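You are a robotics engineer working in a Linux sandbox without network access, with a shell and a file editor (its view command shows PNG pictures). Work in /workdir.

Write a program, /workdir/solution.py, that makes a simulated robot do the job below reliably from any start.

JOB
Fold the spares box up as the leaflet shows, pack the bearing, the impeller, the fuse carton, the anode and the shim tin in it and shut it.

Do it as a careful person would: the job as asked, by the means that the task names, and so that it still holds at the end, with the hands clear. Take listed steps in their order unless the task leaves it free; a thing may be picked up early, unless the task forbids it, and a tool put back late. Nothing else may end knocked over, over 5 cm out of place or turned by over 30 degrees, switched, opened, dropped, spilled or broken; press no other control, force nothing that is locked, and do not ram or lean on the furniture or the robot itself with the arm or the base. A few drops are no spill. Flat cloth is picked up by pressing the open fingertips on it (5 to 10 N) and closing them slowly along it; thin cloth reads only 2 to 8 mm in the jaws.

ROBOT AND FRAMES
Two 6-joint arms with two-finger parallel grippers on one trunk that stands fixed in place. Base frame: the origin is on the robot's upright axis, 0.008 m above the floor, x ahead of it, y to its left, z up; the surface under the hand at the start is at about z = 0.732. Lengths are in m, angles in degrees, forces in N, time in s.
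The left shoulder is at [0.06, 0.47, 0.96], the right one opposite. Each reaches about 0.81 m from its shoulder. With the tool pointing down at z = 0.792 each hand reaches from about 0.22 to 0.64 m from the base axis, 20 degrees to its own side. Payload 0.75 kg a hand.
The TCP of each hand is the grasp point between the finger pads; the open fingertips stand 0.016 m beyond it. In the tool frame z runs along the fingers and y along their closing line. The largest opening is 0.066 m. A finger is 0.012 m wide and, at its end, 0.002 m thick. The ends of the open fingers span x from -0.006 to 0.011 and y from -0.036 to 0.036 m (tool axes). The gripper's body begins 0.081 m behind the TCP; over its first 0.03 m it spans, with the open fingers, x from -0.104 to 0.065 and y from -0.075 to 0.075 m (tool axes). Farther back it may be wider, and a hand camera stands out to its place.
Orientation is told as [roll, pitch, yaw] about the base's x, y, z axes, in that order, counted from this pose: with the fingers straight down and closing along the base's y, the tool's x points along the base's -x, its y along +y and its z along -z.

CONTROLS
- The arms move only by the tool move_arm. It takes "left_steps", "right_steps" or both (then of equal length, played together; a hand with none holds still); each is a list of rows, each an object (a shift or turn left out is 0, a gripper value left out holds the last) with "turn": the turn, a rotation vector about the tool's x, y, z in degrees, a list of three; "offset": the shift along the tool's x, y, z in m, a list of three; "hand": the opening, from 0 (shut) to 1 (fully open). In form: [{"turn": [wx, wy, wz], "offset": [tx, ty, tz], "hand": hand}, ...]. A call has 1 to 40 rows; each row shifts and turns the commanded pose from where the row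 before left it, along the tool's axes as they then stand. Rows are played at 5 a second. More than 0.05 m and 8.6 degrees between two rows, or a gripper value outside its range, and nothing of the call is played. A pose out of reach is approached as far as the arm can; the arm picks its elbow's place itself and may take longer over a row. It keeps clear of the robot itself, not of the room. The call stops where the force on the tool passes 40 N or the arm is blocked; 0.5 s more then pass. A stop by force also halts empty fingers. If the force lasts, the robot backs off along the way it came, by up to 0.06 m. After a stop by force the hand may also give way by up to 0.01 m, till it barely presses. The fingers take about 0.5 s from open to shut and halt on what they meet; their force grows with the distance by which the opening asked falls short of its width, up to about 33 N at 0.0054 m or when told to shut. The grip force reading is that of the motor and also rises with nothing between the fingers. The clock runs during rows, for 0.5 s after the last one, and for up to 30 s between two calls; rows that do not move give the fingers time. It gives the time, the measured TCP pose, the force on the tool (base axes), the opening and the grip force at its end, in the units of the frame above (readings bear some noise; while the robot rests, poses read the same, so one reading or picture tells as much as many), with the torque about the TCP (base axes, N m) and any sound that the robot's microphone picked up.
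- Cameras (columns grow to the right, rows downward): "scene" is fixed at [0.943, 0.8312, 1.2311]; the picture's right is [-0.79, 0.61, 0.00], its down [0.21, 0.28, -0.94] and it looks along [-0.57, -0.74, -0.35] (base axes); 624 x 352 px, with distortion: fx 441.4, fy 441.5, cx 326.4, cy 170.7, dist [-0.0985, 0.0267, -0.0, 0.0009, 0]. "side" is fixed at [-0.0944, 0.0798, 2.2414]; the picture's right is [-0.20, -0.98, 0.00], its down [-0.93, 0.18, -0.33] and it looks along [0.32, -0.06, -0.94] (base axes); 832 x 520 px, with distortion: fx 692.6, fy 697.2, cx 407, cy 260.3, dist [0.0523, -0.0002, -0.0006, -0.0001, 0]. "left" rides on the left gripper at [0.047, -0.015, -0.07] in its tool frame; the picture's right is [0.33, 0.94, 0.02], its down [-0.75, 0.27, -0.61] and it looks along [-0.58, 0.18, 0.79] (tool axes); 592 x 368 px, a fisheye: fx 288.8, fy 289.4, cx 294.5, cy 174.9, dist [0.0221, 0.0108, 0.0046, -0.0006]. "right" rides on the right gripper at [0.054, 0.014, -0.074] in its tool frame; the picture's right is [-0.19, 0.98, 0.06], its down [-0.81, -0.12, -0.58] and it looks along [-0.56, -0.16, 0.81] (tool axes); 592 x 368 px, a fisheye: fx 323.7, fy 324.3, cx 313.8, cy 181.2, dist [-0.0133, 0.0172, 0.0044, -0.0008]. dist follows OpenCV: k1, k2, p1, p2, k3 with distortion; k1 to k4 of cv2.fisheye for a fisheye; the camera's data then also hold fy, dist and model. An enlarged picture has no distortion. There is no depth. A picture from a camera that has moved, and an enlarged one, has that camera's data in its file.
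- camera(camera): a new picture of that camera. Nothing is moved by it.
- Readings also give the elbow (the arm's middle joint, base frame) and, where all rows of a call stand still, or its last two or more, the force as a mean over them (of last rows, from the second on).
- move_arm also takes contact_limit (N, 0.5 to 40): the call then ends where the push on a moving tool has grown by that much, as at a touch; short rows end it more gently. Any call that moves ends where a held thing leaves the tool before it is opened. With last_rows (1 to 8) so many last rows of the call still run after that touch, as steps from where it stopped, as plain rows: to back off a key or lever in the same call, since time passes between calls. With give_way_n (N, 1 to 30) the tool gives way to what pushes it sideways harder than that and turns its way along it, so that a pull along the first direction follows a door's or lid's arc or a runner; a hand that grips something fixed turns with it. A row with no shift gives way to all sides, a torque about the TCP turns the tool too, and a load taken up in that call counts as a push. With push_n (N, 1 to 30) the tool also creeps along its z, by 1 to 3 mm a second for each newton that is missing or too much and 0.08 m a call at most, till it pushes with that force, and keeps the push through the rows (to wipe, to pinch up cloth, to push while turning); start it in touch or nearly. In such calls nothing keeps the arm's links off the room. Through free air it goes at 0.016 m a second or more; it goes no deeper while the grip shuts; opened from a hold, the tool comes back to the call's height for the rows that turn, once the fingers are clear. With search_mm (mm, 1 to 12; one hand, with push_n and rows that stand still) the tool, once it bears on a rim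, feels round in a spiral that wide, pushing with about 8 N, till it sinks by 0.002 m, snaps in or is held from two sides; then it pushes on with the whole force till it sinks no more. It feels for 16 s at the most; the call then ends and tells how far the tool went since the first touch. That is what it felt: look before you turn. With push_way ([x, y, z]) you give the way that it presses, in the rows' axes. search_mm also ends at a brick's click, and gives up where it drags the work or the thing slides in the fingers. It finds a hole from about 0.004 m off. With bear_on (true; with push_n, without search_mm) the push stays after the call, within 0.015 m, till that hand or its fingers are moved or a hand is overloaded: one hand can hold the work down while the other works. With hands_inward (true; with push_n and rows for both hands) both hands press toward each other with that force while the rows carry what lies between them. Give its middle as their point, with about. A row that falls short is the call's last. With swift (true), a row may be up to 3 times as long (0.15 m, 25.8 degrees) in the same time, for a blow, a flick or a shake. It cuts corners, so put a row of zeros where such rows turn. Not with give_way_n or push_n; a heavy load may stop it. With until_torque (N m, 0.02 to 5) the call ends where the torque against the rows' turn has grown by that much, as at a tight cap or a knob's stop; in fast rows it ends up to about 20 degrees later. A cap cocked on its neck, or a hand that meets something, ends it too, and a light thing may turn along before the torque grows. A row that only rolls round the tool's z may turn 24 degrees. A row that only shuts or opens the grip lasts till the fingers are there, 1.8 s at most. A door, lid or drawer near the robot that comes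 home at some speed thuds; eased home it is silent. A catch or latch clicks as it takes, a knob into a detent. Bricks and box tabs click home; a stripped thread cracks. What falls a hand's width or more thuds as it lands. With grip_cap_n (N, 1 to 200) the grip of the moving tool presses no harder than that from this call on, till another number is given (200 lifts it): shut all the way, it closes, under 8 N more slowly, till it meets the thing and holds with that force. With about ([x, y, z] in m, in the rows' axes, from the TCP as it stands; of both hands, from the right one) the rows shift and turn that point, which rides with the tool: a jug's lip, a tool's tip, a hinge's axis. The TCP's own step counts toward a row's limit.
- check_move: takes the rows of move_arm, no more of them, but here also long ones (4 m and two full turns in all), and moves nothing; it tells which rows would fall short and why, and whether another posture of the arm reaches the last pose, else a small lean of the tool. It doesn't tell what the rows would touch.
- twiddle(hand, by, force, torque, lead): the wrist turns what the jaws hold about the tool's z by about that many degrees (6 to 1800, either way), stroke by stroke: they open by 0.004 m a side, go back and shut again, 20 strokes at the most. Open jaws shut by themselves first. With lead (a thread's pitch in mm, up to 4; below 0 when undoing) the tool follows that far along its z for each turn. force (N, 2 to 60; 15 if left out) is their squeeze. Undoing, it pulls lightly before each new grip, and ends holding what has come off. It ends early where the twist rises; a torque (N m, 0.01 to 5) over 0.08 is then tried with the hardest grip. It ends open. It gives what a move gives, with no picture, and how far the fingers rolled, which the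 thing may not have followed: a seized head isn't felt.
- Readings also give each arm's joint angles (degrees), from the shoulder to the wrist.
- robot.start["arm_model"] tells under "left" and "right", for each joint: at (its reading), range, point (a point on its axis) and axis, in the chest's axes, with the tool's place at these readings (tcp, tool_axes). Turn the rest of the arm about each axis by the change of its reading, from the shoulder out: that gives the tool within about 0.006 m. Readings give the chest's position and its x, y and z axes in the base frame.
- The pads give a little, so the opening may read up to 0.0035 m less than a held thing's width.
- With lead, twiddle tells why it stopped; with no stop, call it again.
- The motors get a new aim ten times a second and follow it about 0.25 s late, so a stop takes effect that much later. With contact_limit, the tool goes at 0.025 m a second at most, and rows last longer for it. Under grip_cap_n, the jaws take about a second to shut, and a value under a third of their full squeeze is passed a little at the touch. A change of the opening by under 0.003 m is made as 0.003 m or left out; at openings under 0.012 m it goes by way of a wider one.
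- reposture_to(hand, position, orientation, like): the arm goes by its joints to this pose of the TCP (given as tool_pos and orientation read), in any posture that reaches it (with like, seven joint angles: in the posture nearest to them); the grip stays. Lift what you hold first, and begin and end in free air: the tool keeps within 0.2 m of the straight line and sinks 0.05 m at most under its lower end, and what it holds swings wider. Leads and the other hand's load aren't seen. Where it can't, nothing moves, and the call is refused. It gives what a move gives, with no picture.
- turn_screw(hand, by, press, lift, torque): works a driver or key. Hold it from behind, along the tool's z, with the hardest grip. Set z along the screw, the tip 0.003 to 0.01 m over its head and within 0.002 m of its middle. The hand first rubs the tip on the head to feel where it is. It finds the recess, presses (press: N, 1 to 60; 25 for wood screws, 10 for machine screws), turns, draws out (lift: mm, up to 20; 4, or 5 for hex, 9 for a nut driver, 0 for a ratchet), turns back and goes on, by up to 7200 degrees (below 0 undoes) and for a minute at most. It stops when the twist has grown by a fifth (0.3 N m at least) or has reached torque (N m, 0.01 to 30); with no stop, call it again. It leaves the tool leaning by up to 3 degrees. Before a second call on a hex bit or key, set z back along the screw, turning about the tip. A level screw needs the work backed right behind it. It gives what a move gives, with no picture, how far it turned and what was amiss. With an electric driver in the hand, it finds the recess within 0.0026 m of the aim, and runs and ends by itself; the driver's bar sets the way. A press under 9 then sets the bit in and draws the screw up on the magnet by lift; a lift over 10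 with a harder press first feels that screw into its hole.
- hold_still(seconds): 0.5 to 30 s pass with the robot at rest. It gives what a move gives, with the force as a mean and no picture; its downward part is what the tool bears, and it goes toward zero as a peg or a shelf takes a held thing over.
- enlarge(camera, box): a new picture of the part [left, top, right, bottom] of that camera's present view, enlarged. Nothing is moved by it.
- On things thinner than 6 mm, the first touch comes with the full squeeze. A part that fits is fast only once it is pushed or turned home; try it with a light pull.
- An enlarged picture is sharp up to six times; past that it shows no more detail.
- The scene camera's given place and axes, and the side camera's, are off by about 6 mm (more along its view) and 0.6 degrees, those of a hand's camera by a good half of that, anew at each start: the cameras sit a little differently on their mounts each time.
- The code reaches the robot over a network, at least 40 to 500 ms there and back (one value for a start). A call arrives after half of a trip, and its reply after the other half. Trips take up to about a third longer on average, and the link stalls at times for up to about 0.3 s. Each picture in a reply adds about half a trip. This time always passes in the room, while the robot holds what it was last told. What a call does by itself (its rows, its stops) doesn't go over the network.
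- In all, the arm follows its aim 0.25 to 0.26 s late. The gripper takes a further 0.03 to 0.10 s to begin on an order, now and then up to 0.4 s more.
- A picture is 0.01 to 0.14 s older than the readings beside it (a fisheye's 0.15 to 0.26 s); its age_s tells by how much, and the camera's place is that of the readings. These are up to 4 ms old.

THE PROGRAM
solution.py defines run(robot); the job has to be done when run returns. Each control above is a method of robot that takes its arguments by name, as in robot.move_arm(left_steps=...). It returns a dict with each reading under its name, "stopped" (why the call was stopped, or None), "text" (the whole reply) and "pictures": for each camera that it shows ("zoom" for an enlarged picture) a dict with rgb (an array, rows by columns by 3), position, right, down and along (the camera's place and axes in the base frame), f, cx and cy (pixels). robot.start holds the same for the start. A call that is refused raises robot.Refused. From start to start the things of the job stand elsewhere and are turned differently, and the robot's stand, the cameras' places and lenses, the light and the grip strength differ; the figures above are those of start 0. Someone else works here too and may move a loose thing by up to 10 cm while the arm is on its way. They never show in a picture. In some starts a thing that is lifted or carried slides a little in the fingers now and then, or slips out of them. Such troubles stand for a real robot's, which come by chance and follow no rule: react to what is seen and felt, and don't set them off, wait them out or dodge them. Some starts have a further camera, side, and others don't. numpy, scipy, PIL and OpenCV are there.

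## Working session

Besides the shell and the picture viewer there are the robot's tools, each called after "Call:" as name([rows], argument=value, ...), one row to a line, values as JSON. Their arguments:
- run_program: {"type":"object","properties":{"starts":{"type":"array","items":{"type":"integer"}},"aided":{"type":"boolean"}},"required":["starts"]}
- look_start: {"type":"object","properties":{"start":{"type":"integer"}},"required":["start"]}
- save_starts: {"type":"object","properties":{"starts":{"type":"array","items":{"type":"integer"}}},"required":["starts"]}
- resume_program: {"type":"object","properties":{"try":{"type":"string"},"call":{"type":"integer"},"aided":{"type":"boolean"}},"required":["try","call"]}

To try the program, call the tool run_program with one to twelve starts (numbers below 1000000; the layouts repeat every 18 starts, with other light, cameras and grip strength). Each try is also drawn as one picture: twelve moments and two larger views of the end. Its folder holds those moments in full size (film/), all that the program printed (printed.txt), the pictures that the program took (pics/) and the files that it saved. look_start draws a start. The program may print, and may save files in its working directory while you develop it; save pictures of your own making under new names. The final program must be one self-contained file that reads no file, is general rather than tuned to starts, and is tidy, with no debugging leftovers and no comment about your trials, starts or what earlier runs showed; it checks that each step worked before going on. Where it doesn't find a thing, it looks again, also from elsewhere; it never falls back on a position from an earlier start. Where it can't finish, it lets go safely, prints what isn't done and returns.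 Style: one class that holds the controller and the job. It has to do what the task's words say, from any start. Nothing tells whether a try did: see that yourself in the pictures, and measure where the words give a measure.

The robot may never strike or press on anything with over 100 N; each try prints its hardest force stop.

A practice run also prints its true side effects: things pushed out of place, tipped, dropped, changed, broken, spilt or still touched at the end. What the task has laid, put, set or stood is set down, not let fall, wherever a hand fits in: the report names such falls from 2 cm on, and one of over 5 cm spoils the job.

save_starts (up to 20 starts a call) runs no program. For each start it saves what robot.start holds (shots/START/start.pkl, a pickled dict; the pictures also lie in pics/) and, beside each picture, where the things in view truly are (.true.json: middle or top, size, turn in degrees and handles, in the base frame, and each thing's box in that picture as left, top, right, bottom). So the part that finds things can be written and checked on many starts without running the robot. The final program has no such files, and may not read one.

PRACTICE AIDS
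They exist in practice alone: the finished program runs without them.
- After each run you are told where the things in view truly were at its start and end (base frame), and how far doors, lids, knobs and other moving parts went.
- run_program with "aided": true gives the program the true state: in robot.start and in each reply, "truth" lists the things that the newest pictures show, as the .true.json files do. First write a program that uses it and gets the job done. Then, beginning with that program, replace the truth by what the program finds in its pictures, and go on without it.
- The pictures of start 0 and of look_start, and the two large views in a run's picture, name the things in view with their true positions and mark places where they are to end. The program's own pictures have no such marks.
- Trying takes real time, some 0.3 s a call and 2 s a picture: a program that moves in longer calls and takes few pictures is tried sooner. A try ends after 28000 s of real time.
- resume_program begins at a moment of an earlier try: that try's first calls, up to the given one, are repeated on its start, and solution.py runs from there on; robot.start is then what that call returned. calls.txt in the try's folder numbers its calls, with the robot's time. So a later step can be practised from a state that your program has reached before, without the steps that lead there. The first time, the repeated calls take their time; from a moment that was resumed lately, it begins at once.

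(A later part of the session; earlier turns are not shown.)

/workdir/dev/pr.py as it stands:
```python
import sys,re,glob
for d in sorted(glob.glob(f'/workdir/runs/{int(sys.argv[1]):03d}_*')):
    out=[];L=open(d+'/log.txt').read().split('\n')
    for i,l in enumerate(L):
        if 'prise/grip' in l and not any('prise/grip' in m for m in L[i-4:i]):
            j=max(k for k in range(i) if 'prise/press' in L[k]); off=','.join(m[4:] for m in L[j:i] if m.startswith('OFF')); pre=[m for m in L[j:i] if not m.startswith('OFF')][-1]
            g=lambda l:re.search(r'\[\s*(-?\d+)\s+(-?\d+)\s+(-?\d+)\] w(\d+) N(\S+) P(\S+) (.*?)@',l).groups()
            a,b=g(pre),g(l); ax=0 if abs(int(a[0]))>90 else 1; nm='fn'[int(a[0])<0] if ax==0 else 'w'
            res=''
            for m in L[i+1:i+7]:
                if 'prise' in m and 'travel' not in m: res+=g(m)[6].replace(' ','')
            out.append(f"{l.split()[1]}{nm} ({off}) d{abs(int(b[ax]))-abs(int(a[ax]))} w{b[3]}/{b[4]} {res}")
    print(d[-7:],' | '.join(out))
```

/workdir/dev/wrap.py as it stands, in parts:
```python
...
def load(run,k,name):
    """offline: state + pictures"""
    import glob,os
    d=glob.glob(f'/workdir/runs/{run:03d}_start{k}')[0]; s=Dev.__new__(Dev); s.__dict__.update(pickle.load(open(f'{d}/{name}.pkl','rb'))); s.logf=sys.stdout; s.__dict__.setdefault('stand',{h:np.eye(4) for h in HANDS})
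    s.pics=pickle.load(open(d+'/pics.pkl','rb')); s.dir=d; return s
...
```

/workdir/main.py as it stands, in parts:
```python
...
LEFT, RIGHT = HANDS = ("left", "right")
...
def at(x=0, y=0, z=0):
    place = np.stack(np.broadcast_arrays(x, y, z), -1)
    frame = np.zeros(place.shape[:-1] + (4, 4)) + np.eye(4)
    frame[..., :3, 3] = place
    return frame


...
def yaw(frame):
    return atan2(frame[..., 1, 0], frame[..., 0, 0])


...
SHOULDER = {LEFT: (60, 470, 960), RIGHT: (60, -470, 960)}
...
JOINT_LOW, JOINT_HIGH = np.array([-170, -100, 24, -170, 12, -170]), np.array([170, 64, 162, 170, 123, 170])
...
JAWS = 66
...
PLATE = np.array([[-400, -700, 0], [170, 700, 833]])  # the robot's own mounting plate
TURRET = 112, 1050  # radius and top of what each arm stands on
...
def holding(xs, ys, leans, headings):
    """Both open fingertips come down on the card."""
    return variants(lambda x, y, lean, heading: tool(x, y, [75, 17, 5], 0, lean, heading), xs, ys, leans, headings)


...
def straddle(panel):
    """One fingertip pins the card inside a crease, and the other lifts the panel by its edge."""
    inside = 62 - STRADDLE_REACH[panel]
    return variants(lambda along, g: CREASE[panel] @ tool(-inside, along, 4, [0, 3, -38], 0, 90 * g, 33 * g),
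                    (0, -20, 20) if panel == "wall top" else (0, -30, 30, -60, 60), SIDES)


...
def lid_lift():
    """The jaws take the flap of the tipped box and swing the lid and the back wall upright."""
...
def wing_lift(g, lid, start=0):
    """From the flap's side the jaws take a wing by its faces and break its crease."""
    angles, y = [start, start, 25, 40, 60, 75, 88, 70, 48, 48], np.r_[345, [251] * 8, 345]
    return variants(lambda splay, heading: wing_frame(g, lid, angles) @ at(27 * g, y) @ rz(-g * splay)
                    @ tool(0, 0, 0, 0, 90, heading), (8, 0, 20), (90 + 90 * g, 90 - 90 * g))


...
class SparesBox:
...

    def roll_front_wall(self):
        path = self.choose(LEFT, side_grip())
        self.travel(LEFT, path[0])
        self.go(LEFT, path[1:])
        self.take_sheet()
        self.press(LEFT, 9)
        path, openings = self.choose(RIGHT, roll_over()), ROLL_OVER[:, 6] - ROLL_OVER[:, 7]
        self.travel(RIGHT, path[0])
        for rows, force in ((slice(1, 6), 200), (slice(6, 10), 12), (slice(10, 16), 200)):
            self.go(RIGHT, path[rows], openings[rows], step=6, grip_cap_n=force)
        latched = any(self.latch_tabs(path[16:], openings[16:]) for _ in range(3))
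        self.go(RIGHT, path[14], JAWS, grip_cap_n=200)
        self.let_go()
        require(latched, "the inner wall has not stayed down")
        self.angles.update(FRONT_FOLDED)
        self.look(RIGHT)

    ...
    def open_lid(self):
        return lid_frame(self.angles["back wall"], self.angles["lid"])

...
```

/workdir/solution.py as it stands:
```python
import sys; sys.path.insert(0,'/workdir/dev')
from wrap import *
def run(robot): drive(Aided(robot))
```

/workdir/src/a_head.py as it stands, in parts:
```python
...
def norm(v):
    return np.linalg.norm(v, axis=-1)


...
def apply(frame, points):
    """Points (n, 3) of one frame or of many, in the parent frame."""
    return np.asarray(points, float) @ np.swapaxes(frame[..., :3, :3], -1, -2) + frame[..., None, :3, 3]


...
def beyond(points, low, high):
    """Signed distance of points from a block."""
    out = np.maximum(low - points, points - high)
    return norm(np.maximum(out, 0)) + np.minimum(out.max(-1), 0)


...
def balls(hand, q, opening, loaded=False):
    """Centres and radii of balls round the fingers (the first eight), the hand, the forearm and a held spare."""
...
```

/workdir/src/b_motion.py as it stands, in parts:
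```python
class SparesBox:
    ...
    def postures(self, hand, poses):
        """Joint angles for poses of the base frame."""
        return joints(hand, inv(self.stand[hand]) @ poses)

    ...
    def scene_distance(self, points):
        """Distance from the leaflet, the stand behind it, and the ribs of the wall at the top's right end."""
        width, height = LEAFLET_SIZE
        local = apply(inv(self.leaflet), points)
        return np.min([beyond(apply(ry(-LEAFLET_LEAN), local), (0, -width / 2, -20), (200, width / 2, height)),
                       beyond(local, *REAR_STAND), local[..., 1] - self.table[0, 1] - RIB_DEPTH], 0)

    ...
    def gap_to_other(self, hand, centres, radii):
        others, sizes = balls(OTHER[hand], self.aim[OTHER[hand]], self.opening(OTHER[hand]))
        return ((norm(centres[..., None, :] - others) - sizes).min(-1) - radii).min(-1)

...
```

```bash
cd /workdir; python3 dev/pr.py 66; dev/lg 66 6 0 9999 | grep -v travel | awk '/MARK s5/{p=1} p' | sed 's/roll_front_wall/rfw/' | cut -c1-120 | head -16;  dev/lg 66 14 0 9999 | grep -v travel | awk '/MARK s9/{p=1} p' | cut -c1-120 | head -24; dev/lg 66 14 0 9999 carry | tail -12 | cut -c1-100
```

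```text
_start1 rf (41,24,23,-53) d0 w60/12  | rf (38,21,14) d0 w59/12 fs15 | rn (8,-34) d0 w57/7 ns18 | rw (29,25,20,-27) d0 w58/7 ffe105ffe98 | rw (33,24,9) d0 w62/12 wt3fs76 | rw (27,23,-8) d0 w61/12 iw16wt28ffe104wt7iw0ffe98 | rw (30,27,10) d0 w60/12 iw16wt37ffe106iw1wt13ffe105ffe98
start14 rf (7,9,12,10,-55) d0 w63/10  | rf (37,5) d0 w59/13 fs18 | rn (18,-33) d0 w59/11 ns18 | rn (18,-33) d-1 w52/0  | rw (24,17,-20) d0 w58/10 iw15wt29wt8iw-1 | rw (20,19,-8) d0 w60/11 iw14wt38iw0wt6wt9
start15 
_start6 rf (18,20,22,-48) d0 w62/11  | rf (21,18,17,-47) d0 w63/11  | rf (36,16,18,-51) d0 w62/10 fs4 | rf (38,18,17,-48) d0 w62/11 fs42fs22 | rn (28,-24) d0 w60/11 ns18 | rw (23,21,-10) d0 w59/9 iw15wt29wt8iw-1 | rw (37,25,1) d0 w60/11 iw14wt33wt3iw-0nfe91wt8 | rw (26,24,-0,-27) d0 w61/11 iw14wt36wt12iw0
_start9 rf (29,7,9,-53) d0 w62/10  | rf (33,0) d0 w57/9 fs18 | rn (31,-32) d0 w58/10 ns9 | rw (20,19,-0,-36) d0 w63/10 wt8iw-2 | rw (22,21,4) d0 w64/9 iw14wt41wt15iw-1
MARK s5 316 t=797 real=706
318 l rfw [97 27 26] w66 N0 P1
319 l take_sheet/grip [95 26 26] w2 N23 P0 fs89 @0,5,-2,0
320 l rfw/press [96 26 26] w2 N23 P12
322 r rfw [-87 -51 56] w66 N0 P2 iw14 wt73 fw72
323 r rfw [-87 -46 49] w66 N0 P5 nfe97 ns82 wt79 fw74
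324 r rfw [-76 -42 38] w43 N6 P13 fs91 ns92 iw24 wt87 fw72 ffe102 @3,4,-2,0
325 r rfw [-58 -84 20] w54 N23 P0 nfe98 ns81 ffe99 fw41 iw18 wt75 @33,-11,1,14 tilt2
326 r <genexpr>/latch_tabs [-49 -90 18] w55 N3 P13 ns75 fw52 wt66 @39,-7,2,14 tilt2 stopped in row 4 40 N
FAIL 6 stopped in row 4 40 N
328 l let_go/grip [111 31 24] w29 N3 P-1 fs92 nfe96 iw15 wt59 @37,-4,-2,17
329 l let_go/rise [95 20 92] w28 N0 P12 ns73 fs77 fw41 wt46 iw13 nbe-17 @30,7,-2,22
339 l rfw [97 26 27] w66 N0 P-0
340 l take_sheet/grip [96 26 26] w2 N23 P-1 fs90 @2,5,-2,0
341 l rfw/press [96 26 26] w2 N23 P11
343 r rfw [-88 -50 51] w66 N0 P0
MARK s9 364 t=975 real=954
365 r let_go/rise [-1 -36 76] w66 N0 P0 @-3,-5,-3,1
369 r raise_back_wall/take_wall [-1 -79 20] w30 N0 P-1
370 r take_wall/grip [-1 -79 20] w8 N27 P-2 @-3,2,-3,1
371 r raise_back_wall [0 -86 35] w8 N27 P-3 @-3,-2,39,2 tilt19
372 l raise_back_wall [2 272 125] w66 N0 P-3 tilt19
373 l take_sheet/grip [2 271 125] w2 N27 P-2 fl-4 tilt19
374 r raise_back_wall [-1 -79 31] w9 N27 P4 fl-12 l4 @-3,6,24,1 tilt12
375 l raise_back_wall [1 267 107] w2 N27 P2 fl8 l11 @-4,0,12,1 tilt7
376 r raise_back_wall [0 -78 24] w9 N27 P4 fl4 l13 @-3,5,4,1 tilt3
377 r raise_back_wall/grip [0 -79 22] w30 N0 P0 fl8 l9 @-4,-2,9,1 tilt9
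378 r hold/rise [0 -78 75] w30 N0 P-1 tilt9
380 r raise_back_wall/hold [0 37 12] w66 N0 P6 fl5 bw16 l10 @-4,-0,3,1 tilt5
381 r hold/press [-1 40 2] w66 N0 P20 fl1 bw24 @-6,4,-3,1
382 r hold/press [-1 40 2] w66 N0 P24
383 l raise_back_wall [-2 235 139] w2 N28 P-4 fl-4 bw43 l0
384 l raise_back_wall/grip [0 239 139] w40 N0 P-7 fl-1 bw37
385 l raise_back_wall [-1 281 181] w40 N0 P2 bw32
386 r raise_back_wall/rise [0 33 75] w66 N0 P-1 @-6,-1,-3,2
MARK s10 391 t=1047 real=1023
395 r fold_wing/hold [-2 63 9] w66 N0 P4 @-2,7,-3,1
396 r hold/press [-1 66 7] w66 N0 P28 @-1,12,-3,1
FAIL 11 there is no room for the left hand
398 r let_go/rise [-2 62 79] w66 N0 P1 @-1,7,-3,1
134 r make_room/carry [98 43 28] w66 N0 P-1
136 r make_room/carry [118 49 27] w2 N27 P0 @24,8,-3,0
137 r carry/grip [94 43 25] w50 N0 P-3 fs77 @1,2,-3,1
186 r make_room/carry [97 44 29] w64 N0 P2
188 r make_room/carry [105 70 29] w2 N27 P3 fs90 @10,30,-3,-1
189 r carry/grip [96 44 26] w50 N0 P1 fs77 @4,1,-3,1
326 r carry/take_wall [-1 -79 22] w30 N0 P3
328 r make_room/carry [96 115 33] w8 N27 P-0 @152,173,8,-44 tilt1
329 r make_room/carry [95 119 21] w8 N27 P1 @153,177,-3,-45
330 r carry/grip [0 -83 17] w50 N0 P-3 @-2,-1,-3,1
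```

```bash
cd /workdir/dev && cat >> wrap.py <<'EOF'
def why(s,h,paths,o=JAWS,box=None):
    """per variant: worst pose and limiting term"""
    for v in paths:
        q=s.postures(h,(s.box if box is None else box)@v); g,r=balls(h,q,o); c=apply(s.stand[h],g); cm=balls(h,q-s.zero[h],o)[0]; z=c[...,2]-s.box[2,3]; rd=q-s.zero[h]
        T={'plate':beyond(cm,*PLATE)-18-r,'turret':np.maximum(norm((cm-SHOULDER[h])[...,:2])-TURRET[0],cm[...,2]-TURRET[1])-r,'top':np.where(np.arange(len(r))<8,999,z)-r,'scene':s.scene_distance(c)-r,'joint':3*np.minimum(rd-JOINT_LOW,JOINT_HIGH-rd),'other':s.gap_to_other(h,g,r)[:,None]-10,'wrap':150-np.abs(np.diff(q,axis=0))}
        T.update({n:np.maximum(norm(c[...,:2]-p[:2,3])-28,z-21)-r for n,p in s.spares.items()})
        print(' '.join(f"{k}{tuple(int(i) for i in np.unravel_index(a.argmin(),a.shape))}={a.min():.0f}" for k,a in T.items() if a.min()<8) or 'ok',end=' | ')
    print()
EOF
python3 - <<'EOF'
from wrap import *
for k in(1,9):
    s=load(66,k,'s9'); print(k,s.box[:2,3],yaw(s.box)); why(s,LEFT,lid_lift(),30)
s=load(66,14,'s10'); print(s.box[:2,3],yaw(s.box)); why(s,LEFT,wing_lift(1,s.open_lid()),20)
s=load(66,15,'s0'); print(s.box[:2,3],yaw(s.box),s.leaflet[:2,3],s.table); why(s,RIGHT,straddle('far side')[:4]); why(s,RIGHT,at(-45)@holding((0,), (55,), (0, -15, -30), (-90, 90)))
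EOF
```

```text
1 [ 337.4 -105.2] -4.644874342203389
joint(9, 2)=-79 | joint(9, 2)=-74 wrap(5, 5)=-177 | joint(9, 2)=-50 | joint(9, 2)=-45 wrap(5, 5)=-179 | 
9 [370.8 -73.7] 4.38252826482439
joint(9, 2)=-68 | joint(9, 2)=-64 wrap(5, 5)=-171 | joint(9, 2)=-33 | joint(9, 2)=0 wrap(5, 5)=-173 | 
[395.4  31.3] -17.999525018006374
joint(0, 2)=-63 | joint(0, 2)=-72 | joint(0, 1)=-8 | joint(0, 2)=-38 | joint(0, 2)=-113 | joint(0, 2)=-122 | 
[432.  -96.4] 5.4255789200953 [283. -50.] [[ -25. -610.]
 [ 195.  500.]]
scene(1, 7)=-142 joint(1, 2)=-72 | scene(0, 16)=-148 joint(1, 2)=-67 | scene(1, 12)=-156 joint(1, 2)=-53 | scene(1, 16)=-158 joint(1, 2)=-48 | 
scene(2, 3)=-111 | scene(2, 7)=-111 | scene(2, 3)=-114 | scene(2, 7)=-111 | scene(2, 3)=-116 | scene(2, 7)=-114 | 
```

```bash
cd /workdir; ls; wc -l src/*.py dev/*.py
```

```text
__pycache__
build.py
dev
main.py
pics
runs
shots
solution.py
src
start0
   352 src/a_head.py
   198 src/a_strokes.py
   235 src/b_motion.py
   225 src/c_see.py
    25 src/d_look.py
   396 src/e_job.py
    19 dev/cal1.py
    30 dev/cal2.py
    29 dev/cal3.py
   170 dev/core.py
    26 dev/dry.py
     8 dev/ed.py
    33 dev/fake.py
     3 dev/full.py
    30 dev/geo.py
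    20 dev/grip.py
    18 dev/hinge.py
    18 dev/id1.py
    18 dev/lay.py
    29 dev/lib0.py
    25 dev/map.py
    24 dev/mont.py
    36 dev/plan.py
    13 dev/pr.py
    18 dev/rect.py
     5 dev/tipchk.py
    14 dev/top.py
    55 dev/vis.py
   115 dev/wrap.py
  2187 total
```

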